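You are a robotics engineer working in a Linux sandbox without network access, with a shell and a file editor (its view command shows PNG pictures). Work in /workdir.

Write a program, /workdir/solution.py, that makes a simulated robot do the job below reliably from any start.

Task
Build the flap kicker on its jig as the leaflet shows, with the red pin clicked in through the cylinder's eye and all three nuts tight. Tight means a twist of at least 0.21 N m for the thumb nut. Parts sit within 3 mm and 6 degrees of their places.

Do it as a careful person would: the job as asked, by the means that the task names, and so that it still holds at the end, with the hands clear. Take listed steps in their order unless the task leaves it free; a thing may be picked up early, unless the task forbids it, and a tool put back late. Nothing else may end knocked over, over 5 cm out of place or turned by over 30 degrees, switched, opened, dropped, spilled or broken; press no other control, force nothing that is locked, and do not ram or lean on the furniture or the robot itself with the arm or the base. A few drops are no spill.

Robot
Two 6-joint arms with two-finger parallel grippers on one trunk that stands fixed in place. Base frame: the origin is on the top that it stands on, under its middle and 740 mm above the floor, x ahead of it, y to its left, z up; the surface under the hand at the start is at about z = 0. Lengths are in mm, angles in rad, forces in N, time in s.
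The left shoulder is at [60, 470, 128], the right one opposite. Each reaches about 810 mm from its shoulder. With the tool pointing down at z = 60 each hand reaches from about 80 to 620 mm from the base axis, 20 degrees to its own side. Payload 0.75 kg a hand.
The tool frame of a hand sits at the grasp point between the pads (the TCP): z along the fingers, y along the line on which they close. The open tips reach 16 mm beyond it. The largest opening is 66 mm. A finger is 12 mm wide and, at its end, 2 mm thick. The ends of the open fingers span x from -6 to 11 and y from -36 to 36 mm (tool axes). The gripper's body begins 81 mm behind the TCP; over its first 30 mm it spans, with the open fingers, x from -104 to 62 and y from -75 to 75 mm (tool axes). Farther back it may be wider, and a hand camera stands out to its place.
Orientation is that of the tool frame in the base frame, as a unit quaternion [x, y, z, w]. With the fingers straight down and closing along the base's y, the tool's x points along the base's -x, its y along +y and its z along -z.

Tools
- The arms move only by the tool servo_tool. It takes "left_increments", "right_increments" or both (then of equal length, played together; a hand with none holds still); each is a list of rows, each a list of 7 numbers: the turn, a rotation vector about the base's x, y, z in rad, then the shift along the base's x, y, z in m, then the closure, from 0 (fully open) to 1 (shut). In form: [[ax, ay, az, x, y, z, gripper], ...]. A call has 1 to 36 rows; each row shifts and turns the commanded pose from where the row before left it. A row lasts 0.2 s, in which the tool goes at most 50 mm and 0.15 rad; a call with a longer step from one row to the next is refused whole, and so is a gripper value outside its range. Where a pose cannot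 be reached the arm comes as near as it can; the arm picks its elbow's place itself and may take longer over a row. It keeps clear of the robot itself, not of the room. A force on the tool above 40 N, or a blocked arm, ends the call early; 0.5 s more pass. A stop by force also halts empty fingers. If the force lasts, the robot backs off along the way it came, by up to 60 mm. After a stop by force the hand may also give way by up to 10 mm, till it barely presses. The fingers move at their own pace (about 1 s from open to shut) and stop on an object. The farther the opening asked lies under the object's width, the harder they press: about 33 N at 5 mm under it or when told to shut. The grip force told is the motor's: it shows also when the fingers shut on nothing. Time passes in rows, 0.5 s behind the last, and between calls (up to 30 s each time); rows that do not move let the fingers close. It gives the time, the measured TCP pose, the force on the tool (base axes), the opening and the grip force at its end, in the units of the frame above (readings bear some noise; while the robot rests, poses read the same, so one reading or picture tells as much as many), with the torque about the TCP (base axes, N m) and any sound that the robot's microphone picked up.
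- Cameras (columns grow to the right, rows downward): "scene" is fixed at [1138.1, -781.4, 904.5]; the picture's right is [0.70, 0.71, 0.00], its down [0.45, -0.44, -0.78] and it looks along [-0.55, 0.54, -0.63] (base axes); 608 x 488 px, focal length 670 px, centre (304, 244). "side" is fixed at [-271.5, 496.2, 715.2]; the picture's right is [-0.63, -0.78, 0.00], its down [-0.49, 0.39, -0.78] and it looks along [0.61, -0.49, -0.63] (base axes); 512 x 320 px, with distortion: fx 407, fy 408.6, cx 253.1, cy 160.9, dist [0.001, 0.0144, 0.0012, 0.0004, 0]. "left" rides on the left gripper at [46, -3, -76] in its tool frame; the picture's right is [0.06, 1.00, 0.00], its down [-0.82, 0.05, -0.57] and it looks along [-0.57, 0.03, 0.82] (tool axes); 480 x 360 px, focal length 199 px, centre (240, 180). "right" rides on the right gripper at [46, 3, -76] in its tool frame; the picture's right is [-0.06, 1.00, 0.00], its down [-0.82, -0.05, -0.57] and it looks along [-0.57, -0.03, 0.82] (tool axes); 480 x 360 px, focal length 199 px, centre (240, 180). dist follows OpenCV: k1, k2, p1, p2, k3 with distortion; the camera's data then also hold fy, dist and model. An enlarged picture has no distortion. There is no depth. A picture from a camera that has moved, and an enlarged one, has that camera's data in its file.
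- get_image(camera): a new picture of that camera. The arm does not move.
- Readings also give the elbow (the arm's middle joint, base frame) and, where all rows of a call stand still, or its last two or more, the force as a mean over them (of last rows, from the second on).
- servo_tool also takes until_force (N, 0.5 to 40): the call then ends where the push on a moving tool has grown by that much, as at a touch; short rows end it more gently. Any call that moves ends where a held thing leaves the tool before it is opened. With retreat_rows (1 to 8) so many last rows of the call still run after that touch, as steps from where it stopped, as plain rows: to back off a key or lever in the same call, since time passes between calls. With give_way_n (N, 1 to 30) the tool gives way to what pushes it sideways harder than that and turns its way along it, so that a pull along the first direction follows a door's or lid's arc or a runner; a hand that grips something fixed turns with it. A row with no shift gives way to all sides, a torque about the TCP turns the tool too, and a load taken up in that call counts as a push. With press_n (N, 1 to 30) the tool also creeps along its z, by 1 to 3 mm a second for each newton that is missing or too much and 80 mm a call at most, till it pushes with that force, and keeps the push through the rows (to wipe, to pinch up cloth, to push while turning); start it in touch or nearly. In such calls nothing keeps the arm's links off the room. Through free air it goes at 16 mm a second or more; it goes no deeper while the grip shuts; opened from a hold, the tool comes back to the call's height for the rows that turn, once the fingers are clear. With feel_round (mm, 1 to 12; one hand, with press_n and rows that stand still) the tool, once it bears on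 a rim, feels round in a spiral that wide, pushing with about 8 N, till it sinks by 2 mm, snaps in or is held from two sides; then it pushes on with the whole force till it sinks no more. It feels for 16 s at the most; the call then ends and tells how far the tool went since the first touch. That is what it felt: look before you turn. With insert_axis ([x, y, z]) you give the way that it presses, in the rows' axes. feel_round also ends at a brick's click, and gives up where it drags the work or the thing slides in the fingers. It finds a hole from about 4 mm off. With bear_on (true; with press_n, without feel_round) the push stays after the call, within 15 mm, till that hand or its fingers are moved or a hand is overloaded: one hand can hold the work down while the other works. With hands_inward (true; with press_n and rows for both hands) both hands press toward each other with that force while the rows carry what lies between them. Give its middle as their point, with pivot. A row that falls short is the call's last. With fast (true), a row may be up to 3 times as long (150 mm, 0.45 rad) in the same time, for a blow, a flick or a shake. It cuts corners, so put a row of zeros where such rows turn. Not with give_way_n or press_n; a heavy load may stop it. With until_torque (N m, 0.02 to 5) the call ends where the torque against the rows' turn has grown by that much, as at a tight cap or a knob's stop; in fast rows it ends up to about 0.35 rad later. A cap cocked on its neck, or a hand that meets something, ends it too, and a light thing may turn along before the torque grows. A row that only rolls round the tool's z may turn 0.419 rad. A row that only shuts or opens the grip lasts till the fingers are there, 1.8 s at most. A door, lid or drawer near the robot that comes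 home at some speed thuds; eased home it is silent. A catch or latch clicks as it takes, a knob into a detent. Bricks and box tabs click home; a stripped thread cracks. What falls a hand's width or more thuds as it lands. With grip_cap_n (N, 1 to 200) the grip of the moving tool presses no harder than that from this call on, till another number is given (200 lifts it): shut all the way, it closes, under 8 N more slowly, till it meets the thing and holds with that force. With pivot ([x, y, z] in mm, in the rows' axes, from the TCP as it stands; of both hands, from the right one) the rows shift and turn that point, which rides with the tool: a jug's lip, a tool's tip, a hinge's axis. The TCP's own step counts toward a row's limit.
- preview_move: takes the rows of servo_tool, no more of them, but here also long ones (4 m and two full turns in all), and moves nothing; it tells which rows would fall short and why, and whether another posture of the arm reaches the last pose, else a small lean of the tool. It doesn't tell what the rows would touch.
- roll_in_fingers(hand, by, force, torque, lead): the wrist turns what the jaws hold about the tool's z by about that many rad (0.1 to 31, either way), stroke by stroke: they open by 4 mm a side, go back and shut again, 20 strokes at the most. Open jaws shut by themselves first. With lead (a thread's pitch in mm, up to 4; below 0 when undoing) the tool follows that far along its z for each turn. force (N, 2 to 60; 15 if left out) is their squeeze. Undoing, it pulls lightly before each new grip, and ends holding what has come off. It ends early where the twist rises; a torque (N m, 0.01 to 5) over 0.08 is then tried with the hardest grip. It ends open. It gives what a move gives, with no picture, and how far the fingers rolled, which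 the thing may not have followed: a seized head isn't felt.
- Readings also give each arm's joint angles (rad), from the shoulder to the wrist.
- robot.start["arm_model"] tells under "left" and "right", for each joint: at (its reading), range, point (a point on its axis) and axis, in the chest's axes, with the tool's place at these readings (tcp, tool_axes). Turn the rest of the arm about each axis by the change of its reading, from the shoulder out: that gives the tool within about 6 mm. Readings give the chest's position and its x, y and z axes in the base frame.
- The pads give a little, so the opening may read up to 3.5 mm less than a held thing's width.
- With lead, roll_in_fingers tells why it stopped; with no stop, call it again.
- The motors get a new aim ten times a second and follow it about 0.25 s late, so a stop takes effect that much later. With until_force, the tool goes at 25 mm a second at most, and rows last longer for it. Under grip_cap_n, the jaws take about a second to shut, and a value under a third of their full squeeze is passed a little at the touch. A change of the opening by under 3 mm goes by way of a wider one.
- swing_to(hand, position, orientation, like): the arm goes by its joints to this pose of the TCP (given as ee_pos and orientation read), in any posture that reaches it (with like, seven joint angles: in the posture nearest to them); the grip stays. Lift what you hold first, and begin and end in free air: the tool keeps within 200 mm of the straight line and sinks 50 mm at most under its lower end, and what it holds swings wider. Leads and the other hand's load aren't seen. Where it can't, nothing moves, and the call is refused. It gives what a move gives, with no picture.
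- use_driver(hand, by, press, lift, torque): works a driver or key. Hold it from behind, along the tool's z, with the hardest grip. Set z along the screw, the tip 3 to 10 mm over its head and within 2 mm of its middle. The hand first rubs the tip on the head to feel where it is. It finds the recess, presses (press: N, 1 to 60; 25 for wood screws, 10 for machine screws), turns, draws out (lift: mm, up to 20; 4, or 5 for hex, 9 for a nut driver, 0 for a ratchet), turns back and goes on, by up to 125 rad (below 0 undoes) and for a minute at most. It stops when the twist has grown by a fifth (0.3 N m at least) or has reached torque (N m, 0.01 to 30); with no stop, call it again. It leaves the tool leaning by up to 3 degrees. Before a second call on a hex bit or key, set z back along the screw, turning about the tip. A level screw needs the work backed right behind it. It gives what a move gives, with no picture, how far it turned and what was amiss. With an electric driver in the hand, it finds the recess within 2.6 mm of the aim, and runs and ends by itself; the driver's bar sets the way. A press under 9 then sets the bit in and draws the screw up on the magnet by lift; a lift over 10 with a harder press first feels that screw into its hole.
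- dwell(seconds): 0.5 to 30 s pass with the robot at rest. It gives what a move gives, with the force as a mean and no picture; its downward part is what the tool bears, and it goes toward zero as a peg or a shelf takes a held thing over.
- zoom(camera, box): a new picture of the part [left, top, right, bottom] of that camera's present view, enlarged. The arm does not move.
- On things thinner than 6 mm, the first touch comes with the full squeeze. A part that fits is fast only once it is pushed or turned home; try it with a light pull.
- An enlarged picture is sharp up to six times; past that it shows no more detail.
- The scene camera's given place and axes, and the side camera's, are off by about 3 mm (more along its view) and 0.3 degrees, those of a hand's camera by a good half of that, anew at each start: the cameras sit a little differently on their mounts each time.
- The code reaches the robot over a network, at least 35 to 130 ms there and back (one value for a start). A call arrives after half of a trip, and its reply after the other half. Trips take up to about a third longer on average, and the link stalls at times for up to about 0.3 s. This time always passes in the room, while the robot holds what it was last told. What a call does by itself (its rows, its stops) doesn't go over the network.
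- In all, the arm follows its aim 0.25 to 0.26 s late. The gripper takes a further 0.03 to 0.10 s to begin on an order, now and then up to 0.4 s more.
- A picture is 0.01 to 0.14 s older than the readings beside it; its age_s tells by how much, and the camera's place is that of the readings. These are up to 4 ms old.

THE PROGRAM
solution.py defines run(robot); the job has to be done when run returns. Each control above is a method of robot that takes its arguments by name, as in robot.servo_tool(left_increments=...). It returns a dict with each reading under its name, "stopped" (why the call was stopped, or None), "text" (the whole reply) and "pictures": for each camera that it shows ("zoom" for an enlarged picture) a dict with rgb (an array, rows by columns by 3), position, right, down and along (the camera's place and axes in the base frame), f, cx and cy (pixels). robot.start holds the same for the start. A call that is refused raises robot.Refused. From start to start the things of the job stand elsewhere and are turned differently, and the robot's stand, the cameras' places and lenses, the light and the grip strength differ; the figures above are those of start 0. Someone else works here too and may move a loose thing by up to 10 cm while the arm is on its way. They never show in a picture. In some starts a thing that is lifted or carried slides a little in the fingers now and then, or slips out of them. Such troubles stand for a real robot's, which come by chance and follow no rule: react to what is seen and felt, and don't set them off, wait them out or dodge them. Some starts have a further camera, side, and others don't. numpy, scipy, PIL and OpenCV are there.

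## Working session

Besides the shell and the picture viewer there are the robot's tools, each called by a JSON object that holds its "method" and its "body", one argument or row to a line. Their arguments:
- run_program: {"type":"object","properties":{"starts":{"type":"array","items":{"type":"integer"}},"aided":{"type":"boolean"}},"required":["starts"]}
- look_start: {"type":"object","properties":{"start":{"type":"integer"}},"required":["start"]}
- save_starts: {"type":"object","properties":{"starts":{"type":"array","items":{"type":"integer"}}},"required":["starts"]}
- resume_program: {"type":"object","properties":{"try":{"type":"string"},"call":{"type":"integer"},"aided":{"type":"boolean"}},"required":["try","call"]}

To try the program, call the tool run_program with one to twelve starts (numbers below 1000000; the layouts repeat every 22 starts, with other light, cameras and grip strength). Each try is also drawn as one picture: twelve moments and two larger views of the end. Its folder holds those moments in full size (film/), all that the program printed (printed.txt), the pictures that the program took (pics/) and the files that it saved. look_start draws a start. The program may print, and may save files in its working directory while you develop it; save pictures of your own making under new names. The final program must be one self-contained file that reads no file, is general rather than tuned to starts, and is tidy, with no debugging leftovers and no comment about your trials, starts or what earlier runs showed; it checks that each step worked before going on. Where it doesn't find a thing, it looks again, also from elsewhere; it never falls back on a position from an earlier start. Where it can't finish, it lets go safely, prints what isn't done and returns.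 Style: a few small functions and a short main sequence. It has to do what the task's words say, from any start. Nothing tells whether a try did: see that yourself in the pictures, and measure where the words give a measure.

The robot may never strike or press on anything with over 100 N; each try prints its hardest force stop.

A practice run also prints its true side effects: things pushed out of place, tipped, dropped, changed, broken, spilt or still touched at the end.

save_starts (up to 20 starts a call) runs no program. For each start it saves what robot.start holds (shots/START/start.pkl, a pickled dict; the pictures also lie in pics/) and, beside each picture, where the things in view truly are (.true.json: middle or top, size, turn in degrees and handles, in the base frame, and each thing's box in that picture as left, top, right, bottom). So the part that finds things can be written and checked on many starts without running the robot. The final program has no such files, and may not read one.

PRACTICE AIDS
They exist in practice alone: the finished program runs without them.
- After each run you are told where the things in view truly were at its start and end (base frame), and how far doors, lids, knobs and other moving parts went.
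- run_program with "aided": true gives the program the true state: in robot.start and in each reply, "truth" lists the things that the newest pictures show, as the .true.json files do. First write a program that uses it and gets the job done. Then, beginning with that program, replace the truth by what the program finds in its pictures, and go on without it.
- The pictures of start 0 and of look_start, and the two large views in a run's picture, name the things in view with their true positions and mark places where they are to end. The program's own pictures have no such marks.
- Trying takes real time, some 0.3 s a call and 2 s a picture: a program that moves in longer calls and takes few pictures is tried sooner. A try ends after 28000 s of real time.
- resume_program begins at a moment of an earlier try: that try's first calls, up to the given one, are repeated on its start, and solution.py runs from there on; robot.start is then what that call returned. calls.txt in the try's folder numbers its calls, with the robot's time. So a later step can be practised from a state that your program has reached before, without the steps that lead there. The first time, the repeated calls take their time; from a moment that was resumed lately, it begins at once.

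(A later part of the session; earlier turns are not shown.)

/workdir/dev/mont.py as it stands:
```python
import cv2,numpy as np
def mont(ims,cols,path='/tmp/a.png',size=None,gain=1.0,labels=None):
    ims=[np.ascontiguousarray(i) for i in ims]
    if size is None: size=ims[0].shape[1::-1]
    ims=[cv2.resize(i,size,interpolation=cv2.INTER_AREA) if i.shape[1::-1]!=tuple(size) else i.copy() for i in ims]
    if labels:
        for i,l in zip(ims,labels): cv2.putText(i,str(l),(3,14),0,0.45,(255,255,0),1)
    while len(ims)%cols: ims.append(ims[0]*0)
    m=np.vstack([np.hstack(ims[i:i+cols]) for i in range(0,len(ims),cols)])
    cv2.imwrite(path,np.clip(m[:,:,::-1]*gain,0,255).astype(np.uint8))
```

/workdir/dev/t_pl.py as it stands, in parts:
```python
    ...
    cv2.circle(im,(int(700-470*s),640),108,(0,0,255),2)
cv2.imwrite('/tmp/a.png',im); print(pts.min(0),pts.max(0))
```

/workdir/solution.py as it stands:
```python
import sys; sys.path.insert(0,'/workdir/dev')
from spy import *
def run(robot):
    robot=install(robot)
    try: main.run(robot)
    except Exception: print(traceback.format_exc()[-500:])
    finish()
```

```bash
cd /workdir; cat src/70_world.py src/78_look.py; cat dev/build.sh
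```

```text
# ---------------------------------------------------------------- the bench

PARKED = np.array([0.1, -0.55, 2.0, 0, 1.6, 0])
REST, REST_TOP = rest_shape(), 18
LEVELS = (0, 10.5, REST_TOP, LOWER_TOP - 2, 46, UPPER_TOP, STUD_TOP)  # the heights at which a part may land
TILES = [(80, 290), (120, 110), (310, 120), (500, 140), (500, 400), (290, 390), (410, 570), (220, 570)]


class Bench:
    """The two arms and all that is known to stand on the table."""

    def __init__(self, robot):
        self.arms = [Arm(robot, "right"), Arm(robot, "left")]
        self.parts, self.scenery = leaflet_steps(), []

    def things(self, without=None):
        """The shapes, with their poses, of all that stands still."""
        return [(JIG, shift()), (robot_shape(), self.arms[0].base), *self.scenery,
                *((part.kind.shape, part.pose) for part in self.parts if part.pose is not None and part is not without)]

    def assembly(self, without=None):
        """The jig and the parts that are fitted, as one shape."""
        shape = Shape()
        shape.include(JIG, shift())
        for part in self.parts:
            if part.fitted and part is not without:
                shape.include(part.kind.shape, part.pose)
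        return shape

    def room(self, without=None):
        return Room(self.things(without)) if self.scenery else unseen_room(self.arms[0])

    def clashes(self, part, pose):
        """Whether a part at this pose would reach deep into something else, or is the jig's own lower plate."""
        if part.kind is PLATE and PLATE.apart(pose, shift(z=LOWER_TOP - 8)) < 20:
            return True
        return any(shape.contains(carry(inv(T) @ pose, part.kind.skin), -4.5).any() for shape, T in self.things(part))

    def heard(self, sound):
        return any(sound in arm.sounds for arm in self.arms)

    def park(self, arm):
        if not arm.parked:
            travel(arm, arm.tool(PARKED), self.room())
            arm.reset(PARKED)
            arm.parked = True

    def use(self, arm):
        """Gets the other arm out of this one's way."""
        self.park(self.arms[arm is self.arms[0]])


def survey(bench, arm):
    """Pictures of the arm's half of the table."""
    bench.use(arm)
    pictures, room = [], bench.room()
    for x, y in TILES:
        middle = carry(arm.base, (x, y * arm.side, 0))
        look_at(arm, middle, 480, room, lambda tools: 4 * abs(tools[:, Y, X]))
        pictures.append(snap(arm, middle + at_height(circle(180), 0)))
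    return pictures


def table_view(bench, pictures):
    x, y = bench.arms[0].base[:2, 3]
    return TopView(pictures, (x - 60, y - 680), (x + 740, y + 680))


def spot_scenery(bench, view):
    """Finds the leaflet, the plate on its rest and the pin block, which the hands have to keep clear of."""
    leaflet, block = leaflet_shape(), block_shape()
    bench.scenery.append((leaflet, view.search(leaflet, shift(), range(-25, 26), view.xy[..., X] > 190)[1]))
    spot_parts(bench, view, [PLATE], REST_TOP)
    bench.scenery += [(REST, part.pose) for part in bench.parts if part.kind is PLATE and part.pose is not None]
    score, T = view.search(block, shift(), range(0, 90, 6), bench.room().heights(view.xy) == 0)
    if score > 1.1:
        bench.scenery.append((block, T))


def spot_parts(bench, view, kinds, height=0):
    """Gives poses to the parts of these kinds that rest in the view the way they come, the best matches first."""
    while True:
        free, matches = bench.room().heights(view.xy) == 0, []
        for kind, part in {part.kind: part for part in bench.parts if part.pose is None and part.kind in kinds}.items():
            score, T = view.search(kind.shape, shift(z=height) @ kind.rests[0], kind.yaws(kind.rests[0]), free)
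            if score > kind.least_score:
                matches.append((score, T, part))
        if not matches:
            return
        _, T, part = max(matches, key=lambda match: match[0])
        part.pose, part.last_seen = T, carry(T, part.kind.middle)


def get_bearings(bench):
    """Calibrates both arms on the jig and finds everything on the table."""
    pictures = []
    for arm in bench.arms:
        find_mount(arm)
    for arm in bench.arms:
        arm.base = bench.arms[0].base
        bench.use(arm)
        calibrate(arm)
        pictures += survey(bench, arm)
    view = table_view(bench, pictures)
    spot_scenery(bench, view)
    for kinds in ([CYLINDER], [FINGER], [PIN], [BUSH, ROLLER, NUT, SLEEVE]):
        spot_parts(bench, view, kinds)


# ---------------------------------------------------------------- looking closely

SURE_MARGIN = 0.2  # a find whose merit is not this far above the least may be a look-alike


def refine(picture, shape, T, spread, about, others, tries=()):
    """Fits a shape near this pose; gives its pose and the share of its edges that were found.

    The fit also starts from two poses aside in each of the directions named by tries, and goes on so while that helps.
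    """
    steps, best = [np.zeros(6)] + [sign * np.diag(spread)[k] for k in tries for sign in (1, -1)], (T, -1)
    for _ in range(5):
        fits = [fit(shape, about @ to_pose(step) @ inv(about) @ best[0], picture, spread, (3, 2.5, 2, 1.2, 0.7, 0.5),
                    [(picture.gripper, picture.tool), *others], about)[:2] for step in steps]
        which = np.argmax([found - 0.02 * step.any() for (_, found), step in zip(fits, steps)])
        if fits[which][1] < best[1] + 0.03:
            break
        best = fits[which]
        if which == 0:
            break
    return best


def snap_part(arm, kind, pose):
    return snap(arm, carry(pose, kind.skin), 12)


def see_loose(bench, arm, part, pose):
    """Where a part lies that should be near this pose, and the share of its edges that were found."""
    kind, picture, others = part.kind, snap_part(arm, part.kind, pose), bench.things(part)
    about, yaw = shift(*carry(pose, kind.middle)), 5 / kind.radius if len(kind.yaws(pose)) > 1 else 0.003
    pose, found = refine(picture, kind.shape, pose, (0.003, 0.003, yaw, 4, 4, 0.8), about, others, (2, 3, 4))
    if found < kind.least_found + 0.15:
        tipped, more = refine(picture, kind.shape, pose, (0.12, 0.12, yaw, 4, 4, 5), about, others, range(6))
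        sunk = max(0, -kind.bottom(tipped))
        if more > found + 0.15 and sunk < 3:
            return shift(z=sunk) @ tipped, more
    return pose, found


def see_held(arm, part, held, others=()):
    """The part's pose in the tool's frame, which may have changed from held."""
    tool, kind = arm.tool(), part.kind
    picture, about = snap_part(arm, kind, tool @ held), tool @ shift(*PAD)
    roll = 0.1 if kind is CYLINDER else 0.015  # its round barrel can roll between the pads
    pose, found = refine(picture, kind.shape, tool @ held, (roll, 0.07, 0.015, 2, 0.5, 2), about, others, (0, 1, 3, 5))
    if found < kind.least_found + 0.15:
        slid, more = refine(picture, kind.shape, pose, (3 * roll, 0.2, 0.05, 6, 1, 6), about, others, (1, 3, 5))
        pose, found = (slid, more) if more > found + 0.1 else (pose, found)
    if found < kind.least_found - 0.15:
        raise Trouble(f"the {kind.name} is not in the fingers as it should be")
    return inv(tool) @ pose


def see_assembly(bench, arm, place, others=(), reach=70):
    """The pose at which the jig and the parts on it show from here; it tells the arm's remaining error."""
    picture = snap(arm, carry(place, at_height(circle(reach), 0)), 12)
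    pose, found = refine(picture, bench.assembly(), shift(), [TILT] * 3 + [1.2] * 3, place, others)
    return pose if found > 0.3 else shift()


def shows_through(bench, part, pose, picture):
    """The share that still shows of the edges which a part at this pose would hide."""
    beneath, edges = Shape(), bench.assembly(part).seen_from(picture.place[:3, 3])
    beneath.edges = edges[~picture.shows(edges[:, :3], [(part.kind.shape, pose)])]
    return refine(picture, beneath, shift(), [TILT] * 3 + [1.2] * 3, pose, ())[1]


def see_seated(bench, arm, part):
    """Looks whether a part sits in its place, and how deep; if not, notes where it is, as far as that shows."""
    kind, places = part.kind, above(part.home, *np.arange(0, part.travel + 1, 6.5))
    picture = snap(arm, carry(np.array(places), kind.skin).reshape(-1, 3), 12)
    seen, found = max((refine(picture, kind.shape, T, (0.02, 0.02, 0.01, 1.2, 1.2, 3), shift(*carry(T, kind.middle)),
                              bench.things(part), (5,)) for T in places), key=lambda pair: pair[1])
    if kind is PLATE and shows_through(bench, part, seen, picture) > 0.45:
        found = 0  # that was the lower plate, which has the same outline
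    place = shift(z=np.clip((seen - part.home)[Z, 3], 0, part.travel)) @ part.home
    part.fitted = found > kind.least_found and abs(carry(seen - place, kind.skin) / (3.5, 3.5, 6)).max() < 1
    part.pose = place if part.fitted else seen if found > kind.least_found + 0.05 else None
    part.last_seen = part.home[:3, 3]


def look_down(bench, place, distance):
    """Brings the nearer hand's camera over a place; gives that arm."""
    arm = bench.arms[int(carry(inv(bench.arms[0].base), place)[Y] > 0)]
    bench.use(arm)
    arm.grip(FULL_OPENING, move=False)
    look_at(arm, place, distance, bench.room())
    return arm


def inspect(bench, part):
    see_seated(bench, look_down(bench, carry(part.home, part.kind.middle), 140 + part.kind.radius), part)


def inspect_fitted(bench):
    """Looks whether a falling part has knocked others out of their places, as far as they lie open."""
    fitted = [part for part in bench.parts if part.fitted]
    for part in fitted if all(part.kind is not PLATE for part in fitted) else ():
        spots = carry(part.pose, part.kind.shape.spots)
        if np.mean(bench.room(part).heights(spots) > spots[:, Z].max()) < 0.3:
            inspect(bench, part)
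            if part.pose is not None and part.kind.apart(part.pose, part.home) < 10:
                part.pose, part.fitted = part.home, True


def exposure(bench, part, pose, picture):
    """The share of a part's edges that nothing else would hide at this pose."""
    edges = part.kind.shape.seen_from(carry(inv(pose), picture.place[:3, 3]))
    return picture.shows(carry(pose, edges[:, :3]), bench.things(part)).mean()


def guesses_in(bench, part, picture, xy, reach):
    """The likeliest poses of a part near a place, in any rest and on any flat surface there, with their scores."""
    kind, guesses, distinct = part.kind, [], []
    view = TopView([picture], xy - reach - kind.radius, xy + reach + kind.radius)
    flats = Room([thing for thing in bench.things(part) if thing[0] in (JIG, REST, PLATE.shape)])
    supports = cv2.dilate(flats.heights(view.xy), np.ones((int(kind.radius / view.cell) | 1,) * 2))
    floors = np.where(norm(view.xy - xy, axis=-1) < reach, bench.room(part).heights(view.xy), np.inf)
    for level in LEVELS:
        allowed = (floors < level + 3) & (level < supports + 3)
        for rest in kind.rests if allowed.sum() > 200 else ():
            guesses += view.matches(kind.shape, shift(z=level) @ rest, kind.yaws(rest), allowed)
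    for score, T in sorted(guesses, key=lambda guess: -guess[0]):
        if score > 0.7 * kind.least_score and all(kind.apart(T, other) > 0.4 * kind.radius for _, other in distinct):
            distinct.append((score, T))
        if len(distinct) == 10:
            break
    return distinct


def find_around(bench, part, place, reach, leads=()):
    """Seeks a part near a place, and looks closely at each guess and its twin; gives the best merit and pose."""
    kind, merit, pose = part.kind, 0, None
    arm = look_down(bench, place, 150 + 1.3 * reach + kind.radius / 2)
    picture = snap(arm, place + at_height(circle(reach + kind.radius), 0))
    guesses = guesses_in(bench, part, picture, place[:2], reach) + [(0.8 * kind.least_score, T) for T in leads]
    for score, T in guesses:
        if merit < 0.85 + 0.4 * score:
            T, found = see_loose(bench, arm, part, T)
            if found > 0.5 and kind.apart(T, T @ kind.twin) > 1 and kind.bottom(T @ kind.twin) > kind.bottom(T) - 3:
                T, found = max((T, found), see_loose(bench, arm, part, T @ kind.twin), key=lambda pair: pair[1])
            found *= min(1, 1.4 * exposure(bench, part, T, picture))
            found -= 0.15 * sum(kind.apart(T, lead) < 10 for lead in part.false_leads)
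            if found > kind.least_found and found + 0.4 * score > merit and not bench.clashes(part, T):
                merit, pose = found + 0.4 * score, T
    return merit, pose


def sweep(bench, part, places):
    """Looks for a part at one place after another until it is sure of it; gives the likeliest pose, or None."""
    finds = [(0, None)]
    for place in places:
        _, lead = find_around(bench, part, place + (*DICE.normal(0, 15, 2), 0), 180)
        if lead is not None:
            finds.append(find_around(bench, part, carry(lead, part.kind.middle) * (1, 1, 0), 40, [lead]))
            if finds[-1][0] > part.kind.least_found + 0.4 * part.kind.least_score + SURE_MARGIN:
                break
    return max(finds, key=lambda find: find[0])[1]


def search(bench, part):
    """Looks for a part: in its place if it was near that, around where it was last, then all over the table."""
    places = [carry(bench.arms[0].base, (x, y * side, 0)) for side in (1, -1) for x, y in TILES]
    near = places[0] if part.last_seen is None else part.last_seen * (1, 1, 0)
    if norm(near[:2] - part.home[:2, 3]) < 80:
        inspect(bench, part)
    if part.pose is None:
        part.pose = sweep(bench, part, [near] + sorted(places, key=lambda place: norm(place - near)))
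    if part.pose is None:
        part.false_leads = []
        raise Trouble(f"the {part.kind.name} is not to be found")
    if JIG.contains(near[None], 80)[0] and not part.false_leads:
        inspect_fitted(bench)


#!/bin/bash
cd /workdir; cat src/*.py > dev/main.py
```

```bash
cd /workdir; dev/build.sh; cp dev/main.py solution.py; cp dev/main.py dev/v041.py; awk 'length>120' solution.py | wc -l; python -m pyflakes solution.py 2>&1 | head; python -c "import solution"; grep -n "open(\|pickle\|truth\|imwrite\|start[0-9]" solution.py
```

```text
0
python3.13: No module named pyflakes
```

{"method": "run_program", "body": {
  "starts": [72,73,76,78,82,152,128,75,77,79,80,81]
}}

```text
start 72: the program ran to its end; ended at 932 s after 576 calls; force stops 0; side effects: none; picture: runs/041_start72/film.png
truly, at the start (base frame, mm): spacer sleeve middle [155.0, -48.0, 13.0], turned -119.0 degrees; spacer sleeve middle [215.0, -152.0, 13.0], turned 153.0 degrees; pivot bush middle [210.0, 37.0, 20.0], turned -89.0 degrees; flap finger middle [126.0, 24.0, 13.0], turned 23.0 degrees; nose roller middle [210.0, -331.0, 12.0], turned -147.0 degrees; air cylinder middle [479.0, -373.0, 18.0], turned -156.0 degrees; cheek plate middle [230.0, 268.0, 22.0], turned 22.0 degrees; lock pin middle [347.0, 563.0, 7.0], turned -170.0 degrees; thumb nut middle [474.0, 359.0, 9.0], turned -7.0 degrees; thumb nut middle [609.0, 374.0, 9.0], turned -103.0 degrees; thumb nut middle [428.0, 415.0, 9.0], turned 44.0 degrees; pin block middle [250.0, 435.0, 17.0], turned -90.0 degrees; plywood rest middle [229.0, 271.0, 9.0], turned -68.0 degrees; leaflet middle [643.0, 57.0, 133.0], turned -95.0 degrees
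truly, at the end (base frame, mm): spacer sleeve middle [288.0, 126.0, 43.0], turned -103.0 degrees; spacer sleeve middle [265.0, 22.0, 43.0], turned 154.0 degrees; pivot bush middle [308.0, 172.0, 43.0], turned -61.0 degrees; flap finger middle [256.0, -35.0, 43.0], turned -71.0 degrees; nose roller middle [300.0, -75.0, 42.0], turned -132.0 degrees; air cylinder middle [337.0, 44.0, 47.0], turned -28.0 degrees; cheek plate middle [282.0, 49.0, 60.0], turned -90.0 degrees; lock pin middle [268.0, 80.0, 49.0], turned -8.0 degrees; thumb nut middle [287.0, 126.0, 72.0], turned -73.0 degrees; thumb nut middle [300.0, -76.0, 72.0], turned -153.0 degrees; thumb nut middle [265.0, 22.0, 72.0], turned -91.0 degrees; pin block middle [250.0, 435.0, 17.0], turned -90.0 degrees; plywood rest middle [229.0, 271.0, 9.0], turned -68.0 degrees
the bush is not where it was; looking again
The flap kicker is built.

start 73: the program ran to its end; ended at 1054 s after 618 calls; force stops 0; side effects: none; picture: runs/041_start73/film.png
truly, at the start (base frame, mm): spacer sleeve middle [366.0, -357.0, 13.0], turned -29.0 degrees; spacer sleeve middle [197.0, -120.0, 13.0], turned 42.0 degrees; pivot bush middle [57.0, -263.0, 20.0], turned 104.0 degrees; flap finger middle [474.0, -246.0, 13.0], turned -10.0 degrees; nose roller middle [291.0, -240.0, 12.0], turned -53.0 degrees; air cylinder middle [452.0, -458.0, 18.0], turned -97.0 degrees; cheek plate middle [279.0, 199.0, 22.0], turned -6.0 degrees; lock pin middle [132.0, 335.0, 7.0], turned 37.0 degrees; thumb nut middle [211.0, 63.0, 9.0], turned 0.0 degrees; thumb nut middle [522.0, 339.0, 9.0], turned 18.0 degrees; thumb nut middle [330.0, 358.0, 9.0], turned -149.0 degrees; plywood rest middle [279.0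, 202.0, 9.0], turned -96.0 degrees; leaflet middle [621.0, 59.0, 133.0], turned -87.0 degrees; pin block middle [250.0, 335.0, 17.0], turned -90.0 degrees
truly, at the end (base frame, mm): spacer sleeve middle [288.0, 26.0, 43.0], turned 2.0 degrees; spacer sleeve middle [265.0, -79.0, 43.0], turned 90.0 degrees; pivot bush middle [307.0, 72.0, 43.0], turned 44.0 degrees; flap finger middle [256.0, -136.0, 43.0], turned -70.0 degrees; nose roller middle [301.0, -176.0, 42.0], turned -84.0 degrees; air cylinder middle [337.0, -56.0, 47.0], turned -28.0 degrees; cheek plate middle [282.0, -50.0, 60.0], turned -90.0 degrees; lock pin middle [268.0, -20.0, 49.0], turned 99.0 degrees; thumb nut middle [265.0, -78.0, 72.0], turned -121.0 degrees; thumb nut middle [300.0, -176.0, 72.0], turned -3.0 degrees; thumb nut middle [287.0, 26.0, 72.0], turned 127.0 degrees; pin block middle [250.0, 335.0, 17.0], turned -90.0 degrees; plywood rest middle [279.0, 202.0, 9.0], turned -96.0 degrees
the left arm was stopped: stopped in row 5 (left hand): the held thing left the tool; the commanded pose is now the measured one; looking again
the left arm was stopped: stopped in row 10 (left hand): the held thing left the tool; the commanded pose is now the measured one; looking again
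The flap kicker is built.

start 76: the program ran to its end; ended at 979 s after 583 calls; force stops 0; side effects: none; picture: runs/041_start76/film.png
truly, at the start (base frame, mm): spacer sleeve middle [101.0, 18.0, 13.0], turned 41.0 degrees; spacer sleeve middle [237.0, -212.0, 13.0], turned -172.0 degrees; pivot bush middle [483.0, -204.0, 20.0], turned 100.0 degrees; flap finger middle [165.0, -197.0, 13.0], turned -33.0 degrees; nose roller middle [452.0, -32.0, 12.0], turned 146.0 degrees; air cylinder middle [377.0, -328.0, 18.0], turned 95.0 degrees; cheek plate middle [234.0, 269.0, 22.0], turned 3.0 degrees; lock pin middle [359.0, 510.0, 7.0], turned 166.0 degrees; thumb nut middle [184.0, 42.0, 9.0], turned 93.0 degrees; thumb nut middle [523.0, 10.0, 9.0], turned 145.0 degrees; thumb nut middle [512.0, 125.0, 9.0], turned 5.0 degrees; plywood rest middle [234.0, 272.0, 9.0], turned -87.0 degrees; pin block middle [250.0, 435.0, 17.0], turned -90.0 degrees; leaflet middle [671.0, 77.0, 133.0], turned -89.0 degrees
truly, at the end (base frame, mm): spacer sleeve middle [288.0, 126.0, 43.0], turned -28.0 degrees; spacer sleeve middle [265.0, 22.0, 43.0], turned -96.0 degrees; pivot bush middle [307.0, 172.0, 43.0], turned 99.0 degrees; flap finger middle [256.0, -35.0, 43.0], turned -71.0 degrees; nose roller middle [300.0, -76.0, 42.0], turned -155.0 degrees; air cylinder middle [337.0, 44.0, 47.0], turned -28.0 degrees; cheek plate middle [282.0, 50.0, 60.0], turned -90.0 degrees; lock pin middle [268.0, 80.0, 49.0], turned 65.0 degrees; thumb nut middle [265.0, 22.0, 72.0], turned -10.0 degrees; thumb nut middle [287.0, 126.0, 72.0], turned 106.0 degrees; thumb nut middle [300.0, -76.0, 72.0], turned -46.0 degrees; pin block middle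 [250.0, 435.0, 17.0], turned -90.0 degrees; plywood rest middle [234.0, 272.0, 9.0], turned -87.0 degrees
The flap kicker is built.

start 78: the program ran to its end; ended at 879 s after 549 calls; force stops 0; side effects: none; picture: runs/041_start78/film.png
truly, at the start (base frame, mm): spacer sleeve middle [458.0, -175.0, 13.0], turned -137.0 degrees; spacer sleeve middle [153.0, -80.0, 13.0], turned 159.0 degrees; pivot bush middle [392.0, -171.0, 20.0], turned -69.0 degrees; flap finger middle [475.0, 117.0, 13.0], turned -171.0 degrees; nose roller middle [344.0, -401.0, 12.0], turned 15.0 degrees; air cylinder middle [402.0, -329.0, 18.0], turned 4.0 degrees; cheek plate middle [272.0, 305.0, 22.0], turned 13.0 degrees; lock pin middle [150.0, 151.0, 7.0], turned -18.0 degrees; thumb nut middle [271.0, 507.0, 9.0], turned -12.0 degrees; thumb nut middle [410.0, 538.0, 9.0], turned 40.0 degrees; thumb nut middle [485.0, 403.0, 9.0], turned 105.0 degrees; plywood rest middle [271.0, 308.0, 9.0], turned -77.0 degrees; pin block middle [250.0, 435.0, 17.0], turned -90.0 degrees; leaflet middle [662.0, 161.0, 133.0], turned -96.0 degrees
truly, at the end (base frame, mm): spacer sleeve middle [265.0, 22.0, 43.0], turned -107.0 degrees; spacer sleeve middle [288.0, 126.0, 43.0], turned 174.0 degrees; pivot bush middle [307.0, 172.0, 43.0], turned 21.0 degrees; flap finger middle [256.0, -35.0, 43.0], turned -70.0 degrees; nose roller middle [301.0, -76.0, 42.0], turned -1.0 degrees; air cylinder middle [337.0, 43.0, 47.0], turned -28.0 degrees; cheek plate middle [282.0, 49.0, 60.0], turned -90.0 degrees; lock pin middle [268.0, 80.0, 49.0], turned 86.0 degrees; thumb nut middle [265.0, 22.0, 72.0], turned -178.0 degrees; thumb nut middle [287.0,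 126.0, 72.0], turned -62.0 degrees; thumb nut middle [300.0, -76.0, 72.0], turned 3.0 degrees; pin block middle [250.0, 435.0, 17.0], turned -90.0 degrees; plywood rest middle [271.0, 308.0, 9.0], turned -77.0 degrees
The flap kicker is built.

start 82: the program ran to its end; ended at 905 s after 571 calls; force stops 0; side effects: none; picture: runs/041_start82/film.png
truly, at the start (base frame, mm): spacer sleeve middle [302.0, -287.0, 13.0], turned 12.0 degrees; spacer sleeve middle [141.0, -116.0, 13.0], turned 109.0 degrees; pivot bush middle [314.0, -402.0, 20.0], turned -72.0 degrees; flap finger middle [429.0, -157.0, 13.0], turned -123.0 degrees; nose roller middle [251.0, -438.0, 12.0], turned -4.0 degrees; air cylinder middle [434.0, -304.0, 18.0], turned -121.0 degrees; cheek plate middle [298.0, 130.0, 22.0], turned -10.0 degrees; lock pin middle [364.0, 260.0, 7.0], turned -162.0 degrees; thumb nut middle [194.0, 359.0, 9.0], turned 43.0 degrees; thumb nut middle [469.0, 297.0, 9.0], turned 142.0 degrees; thumb nut middle [128.0, 251.0, 9.0], turned 142.0 degrees; plywood rest middle [299.0, 133.0, 9.0], turned -100.0 degrees; pin block middle [200.0, 285.0, 17.0], turned -90.0 degrees; leaflet middle [623.0, -46.0, 133.0], turned -87.0 degrees
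truly, at the end (base frame, mm): spacer sleeve middle [215.0, -128.0, 43.0], turned -16.0 degrees; spacer sleeve middle [238.0, -24.0, 43.0], turned 153.0 degrees; pivot bush middle [258.0, 22.0, 43.0], turned -12.0 degrees; flap finger middle [206.0, -185.0, 43.0], turned -71.0 degrees; nose roller middle [250.0, -226.0, 42.0], turned 41.0 degrees; air cylinder middle [287.0, -106.0, 47.0], turned -28.0 degrees; cheek plate middle [232.0, -100.0, 60.0], turned -90.0 degrees; lock pin middle [218.0, -70.0, 49.0], turned 40.0 degrees; thumb nut middle [215.0, -128.0, 72.0], turned -147.0 degrees; thumb nut middle [237.0, -24.0, 72.0], turned 68.0 degrees; thumb nut middle [250.0, -226.0, 72.0], turned -140.0 degrees; pin block middle [200.0, 285.0, 17.0], turned -90.0 degrees; plywood rest middle [299.0, 133.0, 9.0], turned -100.0 degrees
The flap kicker is built.

start 152: the program ran to its end; ended at 1002 s after 598 calls; force stops 0; side effects: none; picture: runs/041_start152/film.png
truly, at the start (base frame, mm): spacer sleeve middle [176.0, -559.0, 13.0], turned 33.0 degrees; spacer sleeve middle [204.0, -175.0, 13.0], turned -12.0 degrees; pivot bush middle [397.0, -406.0, 20.0], turned 105.0 degrees; flap finger middle [349.0, -531.0, 13.0], turned 69.0 degrees; nose roller middle [258.0, -427.0, 12.0], turned -37.0 degrees; air cylinder middle [499.0, -518.0, 18.0], turned -11.0 degrees; cheek plate middle [296.0, 99.0, 22.0], turned -16.0 degrees; lock pin middle [148.0, 279.0, 7.0], turned 116.0 degrees; thumb nut middle [544.0, 133.0, 9.0], turned -87.0 degrees; thumb nut middle [350.0, 323.0, 9.0], turned -125.0 degrees; thumb nut middle [518.0, 299.0, 9.0], turned 56.0 degrees; leaflet middle [642.0, -144.0, 133.0], turned -82.0 degrees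; pin block middle [250.0, 235.0, 17.0], turned -90.0 degrees
truly, at the end (base frame, mm): spacer sleeve middle [265.0, -178.0, 43.0], turned -133.0 degrees; pivot bush middle [307.0, -28.0, 43.0], turned 151.0 degrees; flap finger middle [256.0, -235.0, 43.0], turned -70.0 degrees; nose roller middle [301.0, -276.0, 42.0], turned -5.0 degrees; air cylinder middle [336.0, -156.0, 47.0], turned -28.0 degrees; cheek plate middle [282.0, -150.0, 60.0], turned -90.0 degrees; lock pin middle [268.0, -120.0, 49.0], turned -29.0 degrees; thumb nut middle [265.0, -178.0, 72.0], turned -128.0 degrees; thumb nut middle [287.0, -74.0, 72.0], turned 142.0 degrees; thumb nut middle [300.0, -276.0, 72.0], turned -102.0 degrees; pin block middle [250.0, 235.0, 17.0], turned -90.0 degrees; plywood rest middle [297.0, 102.0, 9.0], turned -106.0 degrees
The flap kicker is built.

start 128: the program ran to its end; ended at 950 s after 604 calls; force stops 0; side effects: none; picture: runs/041_start128/film.png
truly, at the start (base frame, mm): spacer sleeve middle [127.0, -133.0, 13.0], turned -154.0 degrees; spacer sleeve middle [481.0, -482.0, 13.0], turned 9.0 degrees; pivot bush middle [193.0, -304.0, 20.0], turned -26.0 degrees; flap finger middle [259.0, -491.0, 13.0], turned -37.0 degrees; nose roller middle [455.0, -391.0, 12.0], turned -36.0 degrees; air cylinder middle [361.0, -422.0, 18.0], turned -80.0 degrees; cheek plate middle [302.0, 106.0, 22.0], turned 2.0 degrees; lock pin middle [429.0, 310.0, 7.0], turned -160.0 degrees; thumb nut middle [366.0, 323.0, 9.0], turned -2.0 degrees; thumb nut middle [545.0, 268.0, 9.0], turned 176.0 degrees; thumb nut middle [364.0, 202.0, 9.0], turned -95.0 degrees; plywood rest middle [302.0, 109.0, 9.0], turned -88.0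 degrees; pin block middle [250.0, 235.0, 17.0], turned -90.0 degrees; leaflet middle [629.0, -202.0, 133.0], turned -88.0 degrees
truly, at the end (base frame, mm): spacer sleeve middle [265.0, -178.0, 43.0], turned -168.0 degrees; spacer sleeve middle [288.0, -74.0, 43.0], turned 85.0 degrees; pivot bush middle [307.0, -28.0, 43.0], turned 15.0 degrees; flap finger middle [256.0, -236.0, 43.0], turned -70.0 degrees; nose roller middle [301.0, -276.0, 42.0], turned -141.0 degrees; air cylinder middle [336.0, -156.0, 47.0], turned -28.0 degrees; cheek plate middle [282.0, -150.0, 60.0], turned -90.0 degrees; lock pin middle [268.0, -120.0, 49.0], turned 37.0 degrees; thumb nut middle [265.0, -178.0, 72.0], turned 111.0 degrees; thumb nut middle [300.0, -276.0, 72.0], turned 17.0 degrees; thumb nut middle [287.0, -74.0, 72.0], turned -89.0 degrees; pin block middle [250.0, 235.0, 17.0], turned -90.0 degrees; plywood rest middle [302.0, 109.0, 9.0], turned -88.0 degrees
the roller is not where it was; looking again
The flap kicker is built.

start 75: the program ran to its end; ended at 1048 s after 669 calls; force stops 0; side effects: none; picture: runs/041_start75/film.png
truly, at the start (base frame, mm): spacer sleeve middle [502.0, -48.0, 13.0], turned -97.0 degrees; spacer sleeve middle [206.0, -203.0, 13.0], turned 16.0 degrees; pivot bush middle [135.0, -92.0, 20.0], turned -148.0 degrees; flap finger middle [467.0, -156.0, 13.0], turned 9.0 degrees; nose roller middle [127.0, -297.0, 12.0], turned 70.0 degrees; air cylinder middle [284.0, -334.0, 18.0], turned -4.0 degrees; cheek plate middle [364.0, 189.0, 22.0], turned 5.0 degrees; lock pin middle [458.0, 364.0, 7.0], turned 96.0 degrees; thumb nut middle [379.0, 375.0, 9.0], turned -26.0 degrees; thumb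 nut middle [324.0, 359.0, 9.0], turned -62.0 degrees; thumb nut middle [71.0, 205.0, 9.0], turned -51.0 degrees; plywood rest middle [363.0, 192.0, 9.0], turned -85.0 degrees; pin block middle [250.0, 335.0, 17.0], turned -90.0 degrees; leaflet middle [668.0, -73.0, 133.0], turned -87.0 degrees
truly, at the end (base frame, mm): spacer sleeve middle [288.0, 26.0, 43.0], turned -81.0 degrees; spacer sleeve middle [265.0, -77.0, 43.0], turned 63.0 degrees; pivot bush middle [307.0, 72.0, 43.0], turned -134.0 degrees; flap finger middle [255.0, -135.0, 43.0], turned -70.0 degrees; nose roller middle [301.0, -176.0, 42.0], turned 41.0 degrees; air cylinder middle [337.0, -57.0, 47.0], turned -28.0 degrees; cheek plate middle [282.0, -50.0, 60.0], turned -90.0 degrees; lock pin middle [268.0, -20.0, 49.0], turned -38.0 degrees; thumb nut middle [265.0, -78.0, 72.0], turned -133.0 degrees; thumb nut middle [287.0, 26.0, 72.0], turned -159.0 degrees; thumb nut middle [300.0, -176.0, 72.0], turned -110.0 degrees; pin block middle [250.0, 335.0, 17.0], turned -90.0 degrees; plywood rest middle [363.0, 192.0, 9.0], turned -85.0 degrees
the cylinder does not go in; looking again
The flap kicker is built.

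start 77: the program ran to its end; ended at 951 s after 590 calls; force stops 0; side effects: none; picture: runs/041_start77/film.png
truly, at the start (base frame, mm): spacer sleeve middle [323.0, -182.0, 13.0], turned -21.0 degrees; spacer sleeve middle [302.0, -238.0, 13.0], turned -108.0 degrees; pivot bush middle [374.0, -282.0, 20.0], turned 17.0 degrees; flap finger middle [456.0, -15.0, 13.0], turned 3.0 degrees; nose roller middle [127.0, -118.0, 12.0], turned 6.0 degrees; air cylinder middle [190.0, -87.0, 18.0], turned 96.0 degrees; cheek plate middle [335.0, 312.0, 22.0], turned 0.0 degrees; lock pin middle [87.0, 199.0, 7.0], turned -2.0 degrees; thumb nut middle [214.0, 87.0, 9.0], turned 140.0 degrees; thumb nut middle [429.0, 410.0, 9.0], turned -66.0 degrees; thumb nut middle [487.0, 172.0, 9.0], turned -19.0 degrees; plywood rest middle [335.0, 315.0, 9.0], turned -90.0 degrees; leaflet middle [652.0, 72.0, 133.0], turned -90.0 degrees; pin block middle [250.0, 435.0, 17.0], turned -90.0 degrees
truly, at the end (base frame, mm): spacer sleeve middle [265.0, 22.0, 43.0], turned 5.0 degrees; spacer sleeve middle [288.0, 126.0, 43.0], turned -139.0 degrees; pivot bush middle [307.0, 172.0, 43.0], turned -29.0 degrees; flap finger middle [256.0, -35.0, 43.0], turned -71.0 degrees; nose roller middle [301.0, -75.0, 42.0], turned 35.0 degrees; air cylinder middle [337.0, 44.0, 47.0], turned -28.0 degrees; cheek plate middle [282.0, 50.0, 60.0], turned -90.0 degrees; lock pin middle [268.0, 80.0, 49.0], turned 136.0 degrees; thumb nut middle [287.0, 126.0, 72.0], turned -143.0 degrees; thumb nut middle [300.0, -76.0, 72.0], turned -89.0 degrees; thumb nut middle [265.0, 22.0, 72.0], turned -63.0 degrees; pin block middle [250.0, 435.0, 17.0], turned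 -90.0 degrees; plywood rest middle [335.0, 315.0, 9.0], turned -90.0 degrees
The flap kicker is built.

start 79: the program ran to its end; ended at 929 s after 575 calls; force stops 0; side effects: none; picture: runs/041_start79/film.png
truly, at the start (base frame, mm): spacer sleeve middle [304.0, -267.0, 13.0], turned -173.0 degrees; spacer sleeve middle [355.0, -234.0, 13.0], turned -3.0 degrees; pivot bush middle [165.0, -274.0, 20.0], turned 88.0 degrees; flap finger middle [480.0, -30.0, 13.0], turned 61.0 degrees; nose roller middle [92.0, -84.0, 12.0], turned -130.0 degrees; air cylinder middle [468.0, -195.0, 18.0], turned 106.0 degrees; cheek plate middle [283.0, 205.0, 22.0], turned -5.0 degrees; lock pin middle [197.0, 83.0, 7.0], turned -17.0 degrees; thumb nut middle [621.0, 219.0, 9.0], turned 10.0 degrees; thumb nut middle [457.0, 329.0, 9.0], turned -152.0 degrees; thumb nut middle [463.0, 55.0, 9.0], turned 81.0 degrees; plywood rest middle [283.0, 208.0, 9.0], turned -95.0 degrees; pin block middle [250.0, 335.0, 17.0], turned -90.0 degrees; leaflet middle [649.0, -81.0, 133.0], turned -93.0 degrees
truly, at the end (base frame, mm): spacer sleeve middle [287.0, 27.0, 43.0], turned -173.0 degrees; spacer sleeve middle [264.0, -78.0, 43.0], turned -33.0 degrees; pivot bush middle [307.0, 72.0, 43.0], turned 74.0 degrees; flap finger middle [256.0, -135.0, 43.0], turned -70.0 degrees; nose roller middle [301.0, -176.0, 42.0], turned -70.0 degrees; air cylinder middle [337.0, -57.0, 47.0], turned -28.0 degrees; cheek plate middle [283.0, -51.0, 60.0], turned -90.0 degrees; lock pin middle [268.0, -20.0, 49.0], turned 69.0 degrees; thumb nut middle [265.0, -78.0, 72.0], turned -70.0 degrees; thumb nut middle [300.0, -176.0, 72.0], turned -102.0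 degrees; thumb nut middle [287.0, 26.0, 72.0], turned 2.0 degrees; pin block middle [250.0, 335.0, 17.0], turned -90.0 degrees; plywood rest middle [283.0, 208.0, 9.0], turned -95.0 degrees
The flap kicker is built.

start 80: the program ran to its end; ended at 940 s after 583 calls; force stops 0; side effects: none; picture: runs/041_start80/film.png
truly, at the start (base frame, mm): spacer sleeve middle [115.0, -248.0, 13.0], turned 157.0 degrees; spacer sleeve middle [416.0, -367.0, 13.0], turned -174.0 degrees; pivot bush middle [490.0, -356.0, 20.0], turned 87.0 degrees; flap finger middle [473.0, -15.0, 13.0], turned 6.0 degrees; nose roller middle [50.0, -119.0, 12.0], turned -133.0 degrees; air cylinder middle [247.0, -467.0, 18.0], turned -107.0 degrees; cheek plate middle [352.0, 189.0, 22.0], turned 1.0 degrees; lock pin middle [159.0, 314.0, 7.0], turned -79.0 degrees; thumb nut middle [383.0, 315.0, 9.0], turned -30.0 degrees; thumb nut middle [104.0, 213.0, 9.0], turned 13.0 degrees; thumb nut middle [368.0, 366.0, 9.0], turned -87.0 degrees; plywood rest middle [352.0, 192.0, 9.0], turned -89.0 degrees; pin block middle [250.0, 335.0, 17.0], turned -90.0 degrees; leaflet middle [637.0, 65.0, 133.0], turned -88.0 degrees
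truly, at the end (base frame, mm): spacer sleeve middle [265.0, -78.0, 43.0], turned 141.0 degrees; pivot bush middle [307.0, 72.0, 43.0], turned -120.0 degrees; flap finger middle [256.0, -135.0, 43.0], turned -71.0 degrees; nose roller middle [300.0, -176.0, 42.0], turned -164.0 degrees; air cylinder middle [336.0, -57.0, 47.0], turned -28.0 degrees; cheek plate middle [282.0, -50.0, 60.0], turned -90.0 degrees; lock pin middle [268.0, -20.0, 49.0], turned -35.0 degrees; thumb nut middle [300.0, -176.0, 72.0], turned 32.0 degrees; thumb nut middle [287.0, 26.0, 72.0], turned -46.0 degrees; thumb nut middle [265.0, -78.0, 72.0], turned 178.0 degrees; pin block middle [250.0, 335.0, 17.0], turned -90.0 degrees; plywood rest middle [352.0, 192.0, 9.0], turned -89.0 degrees
the bush slipped out; looking again
The flap kicker is built.

start 81: the program ran to its end; ended at 968 s after 605 calls; force stops 0; side effects: none; picture: runs/041_start81/film.png
truly, at the start (base frame, mm): spacer sleeve middle [207.0, -160.0, 13.0], turned -170.0 degrees; spacer sleeve middle [190.0, -394.0, 13.0], turned 78.0 degrees; pivot bush middle [260.0, -335.0, 20.0], turned -110.0 degrees; flap finger middle [470.0, -346.0, 13.0], turned 64.0 degrees; nose roller middle [75.0, -212.0, 12.0], turned -101.0 degrees; air cylinder middle [385.0, -397.0, 18.0], turned -97.0 degrees; cheek plate middle [395.0, 191.0, 22.0], turned 2.0 degrees; lock pin middle [80.0, 142.0, 7.0], turned -101.0 degrees; thumb nut middle [351.0, 328.0, 9.0], turned 34.0 degrees; thumb nut middle [479.0, 72.0, 9.0], turned -163.0 degrees; thumb nut middle [121.0, 32.0, 9.0], turned -79.0 degrees; plywood rest middle [395.0, 194.0, 9.0], turned -88.0 degrees; pin block middle [250.0, 335.0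, 17.0], turned -90.0 degrees; leaflet middle [671.0, -38.0, 133.0], turned -88.0 degrees
truly, at the end (base frame, mm): spacer sleeve middle [288.0, 26.0, 43.0], turned -96.0 degrees; pivot bush middle [308.0, 72.0, 43.0], turned -96.0 degrees; flap finger middle [256.0, -135.0, 43.0], turned -71.0 degrees; nose roller middle [300.0, -176.0, 42.0], turned -129.0 degrees; air cylinder middle [337.0, -57.0, 47.0], turned -28.0 degrees; cheek plate middle [282.0, -50.0, 60.0], turned -90.0 degrees; lock pin middle [268.0, -20.0, 49.0], turned 34.0 degrees; thumb nut middle [300.0, -176.0, 72.0], turned 133.0 degrees; thumb nut middle [287.0, 26.0, 72.0], turned 129.0 degrees; thumb nut middle [265.0, -78.0, 72.0], turned -58.0 degrees; pin block middle [250.0, 335.0, 17.0], turned -90.0 degrees; plywood rest middle [395.0, 194.0, 9.0], turned -88.0 degrees
The flap kicker is built.
```

```bash
cd /workdir; cat dev/m.py; for s in 152 80 81; do ls runs/041_start$s; ls runs/041_start$s/film; ls runs/041_start$s/pics | wc -l; ls runs/041_start$s/pics | head -5; done; head -5 runs/041_start80/calls.txt | cut -c1-300
```

```text
import sys,cv2; sys.path.insert(0,'/workdir/dev')
from mont import mont
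import glob
# m.py run cols pat1 pat2...
run,cols=sys.argv[1],int(sys.argv[2]); fs=[f for p in sys.argv[3:] for f in sorted(glob.glob(f'/workdir/runs/{run}/{p}'))]
mont([cv2.imread(f)[...,::-1] for f in fs],cols,size=(480,360) if cols<4 else (360,270),labels=[f.split('/')[-1] for f in fs])
calls.txt
film
film.png
pics
printed.txt
solution.py
00_0s.png
01_46s.png
02_70s.png
03_130s.png
04_187s.png
05_236s.png
06_334s.png
07_423s.png
08_584s.png
09_799s.png
10_887s.png
11_1002s.png
188
000_left.json
000_left.png
000_right.json
000_right.png
000_scene.json
calls.txt
film
film.png
pics
printed.txt
solution.py
00_0s.png
01_32s.png
02_89s.png
03_133s.png
04_173s.png
05_240s.png
06_299s.png
07_417s.png
08_519s.png
09_644s.png
10_882s.png
11_940s.png
186
000_left.json
000_left.png
000_right.json
000_right.png
000_scene.json
calls.txt
film
film.png
pics
printed.txt
solution.py
00_0s.png
01_42s.png
02_73s.png
03_132s.png
04_184s.png
05_233s.png
06_329s.png
07_409s.png
08_563s.png
09_779s.png
10_865s.png
11_968s.png
180
000_left.json
000_left.png
000_right.json
000_right.png
000_scene.json
1 0.8 s swing_to
2 1.5 s swing_to
3 5.1 s servo_tool
4 5.8 s swing_to
5 8.1 s servo_tool
```

```bash
cd /workdir; python - <<'E'
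import cv2, numpy as np, glob
rows=[]
for s in (152,80,81):
    fs=sorted(glob.glob(f'runs/041_start{s}/film/*.png'))
    ims=[]
    for k in (5,6,7,11):
        im=cv2.imread(fs[k]); h,w=im.shape[:2]
        c=im[int(h*.33):int(h*.80), int(w*.30):int(w*.80)]
        c=cv2.resize(c,(400,300),interpolation=cv2.INTER_CUBIC)
        cv2.putText(c,f"{s} {fs[k].split('/')[-1]}",(4,16),0,0.5,(0,0,255),1)
        ims.append(c)
    rows.append(np.hstack(ims))
cv2.imwrite('/tmp/a.png',np.vstack(rows))
E
```

```text
(no output)
```

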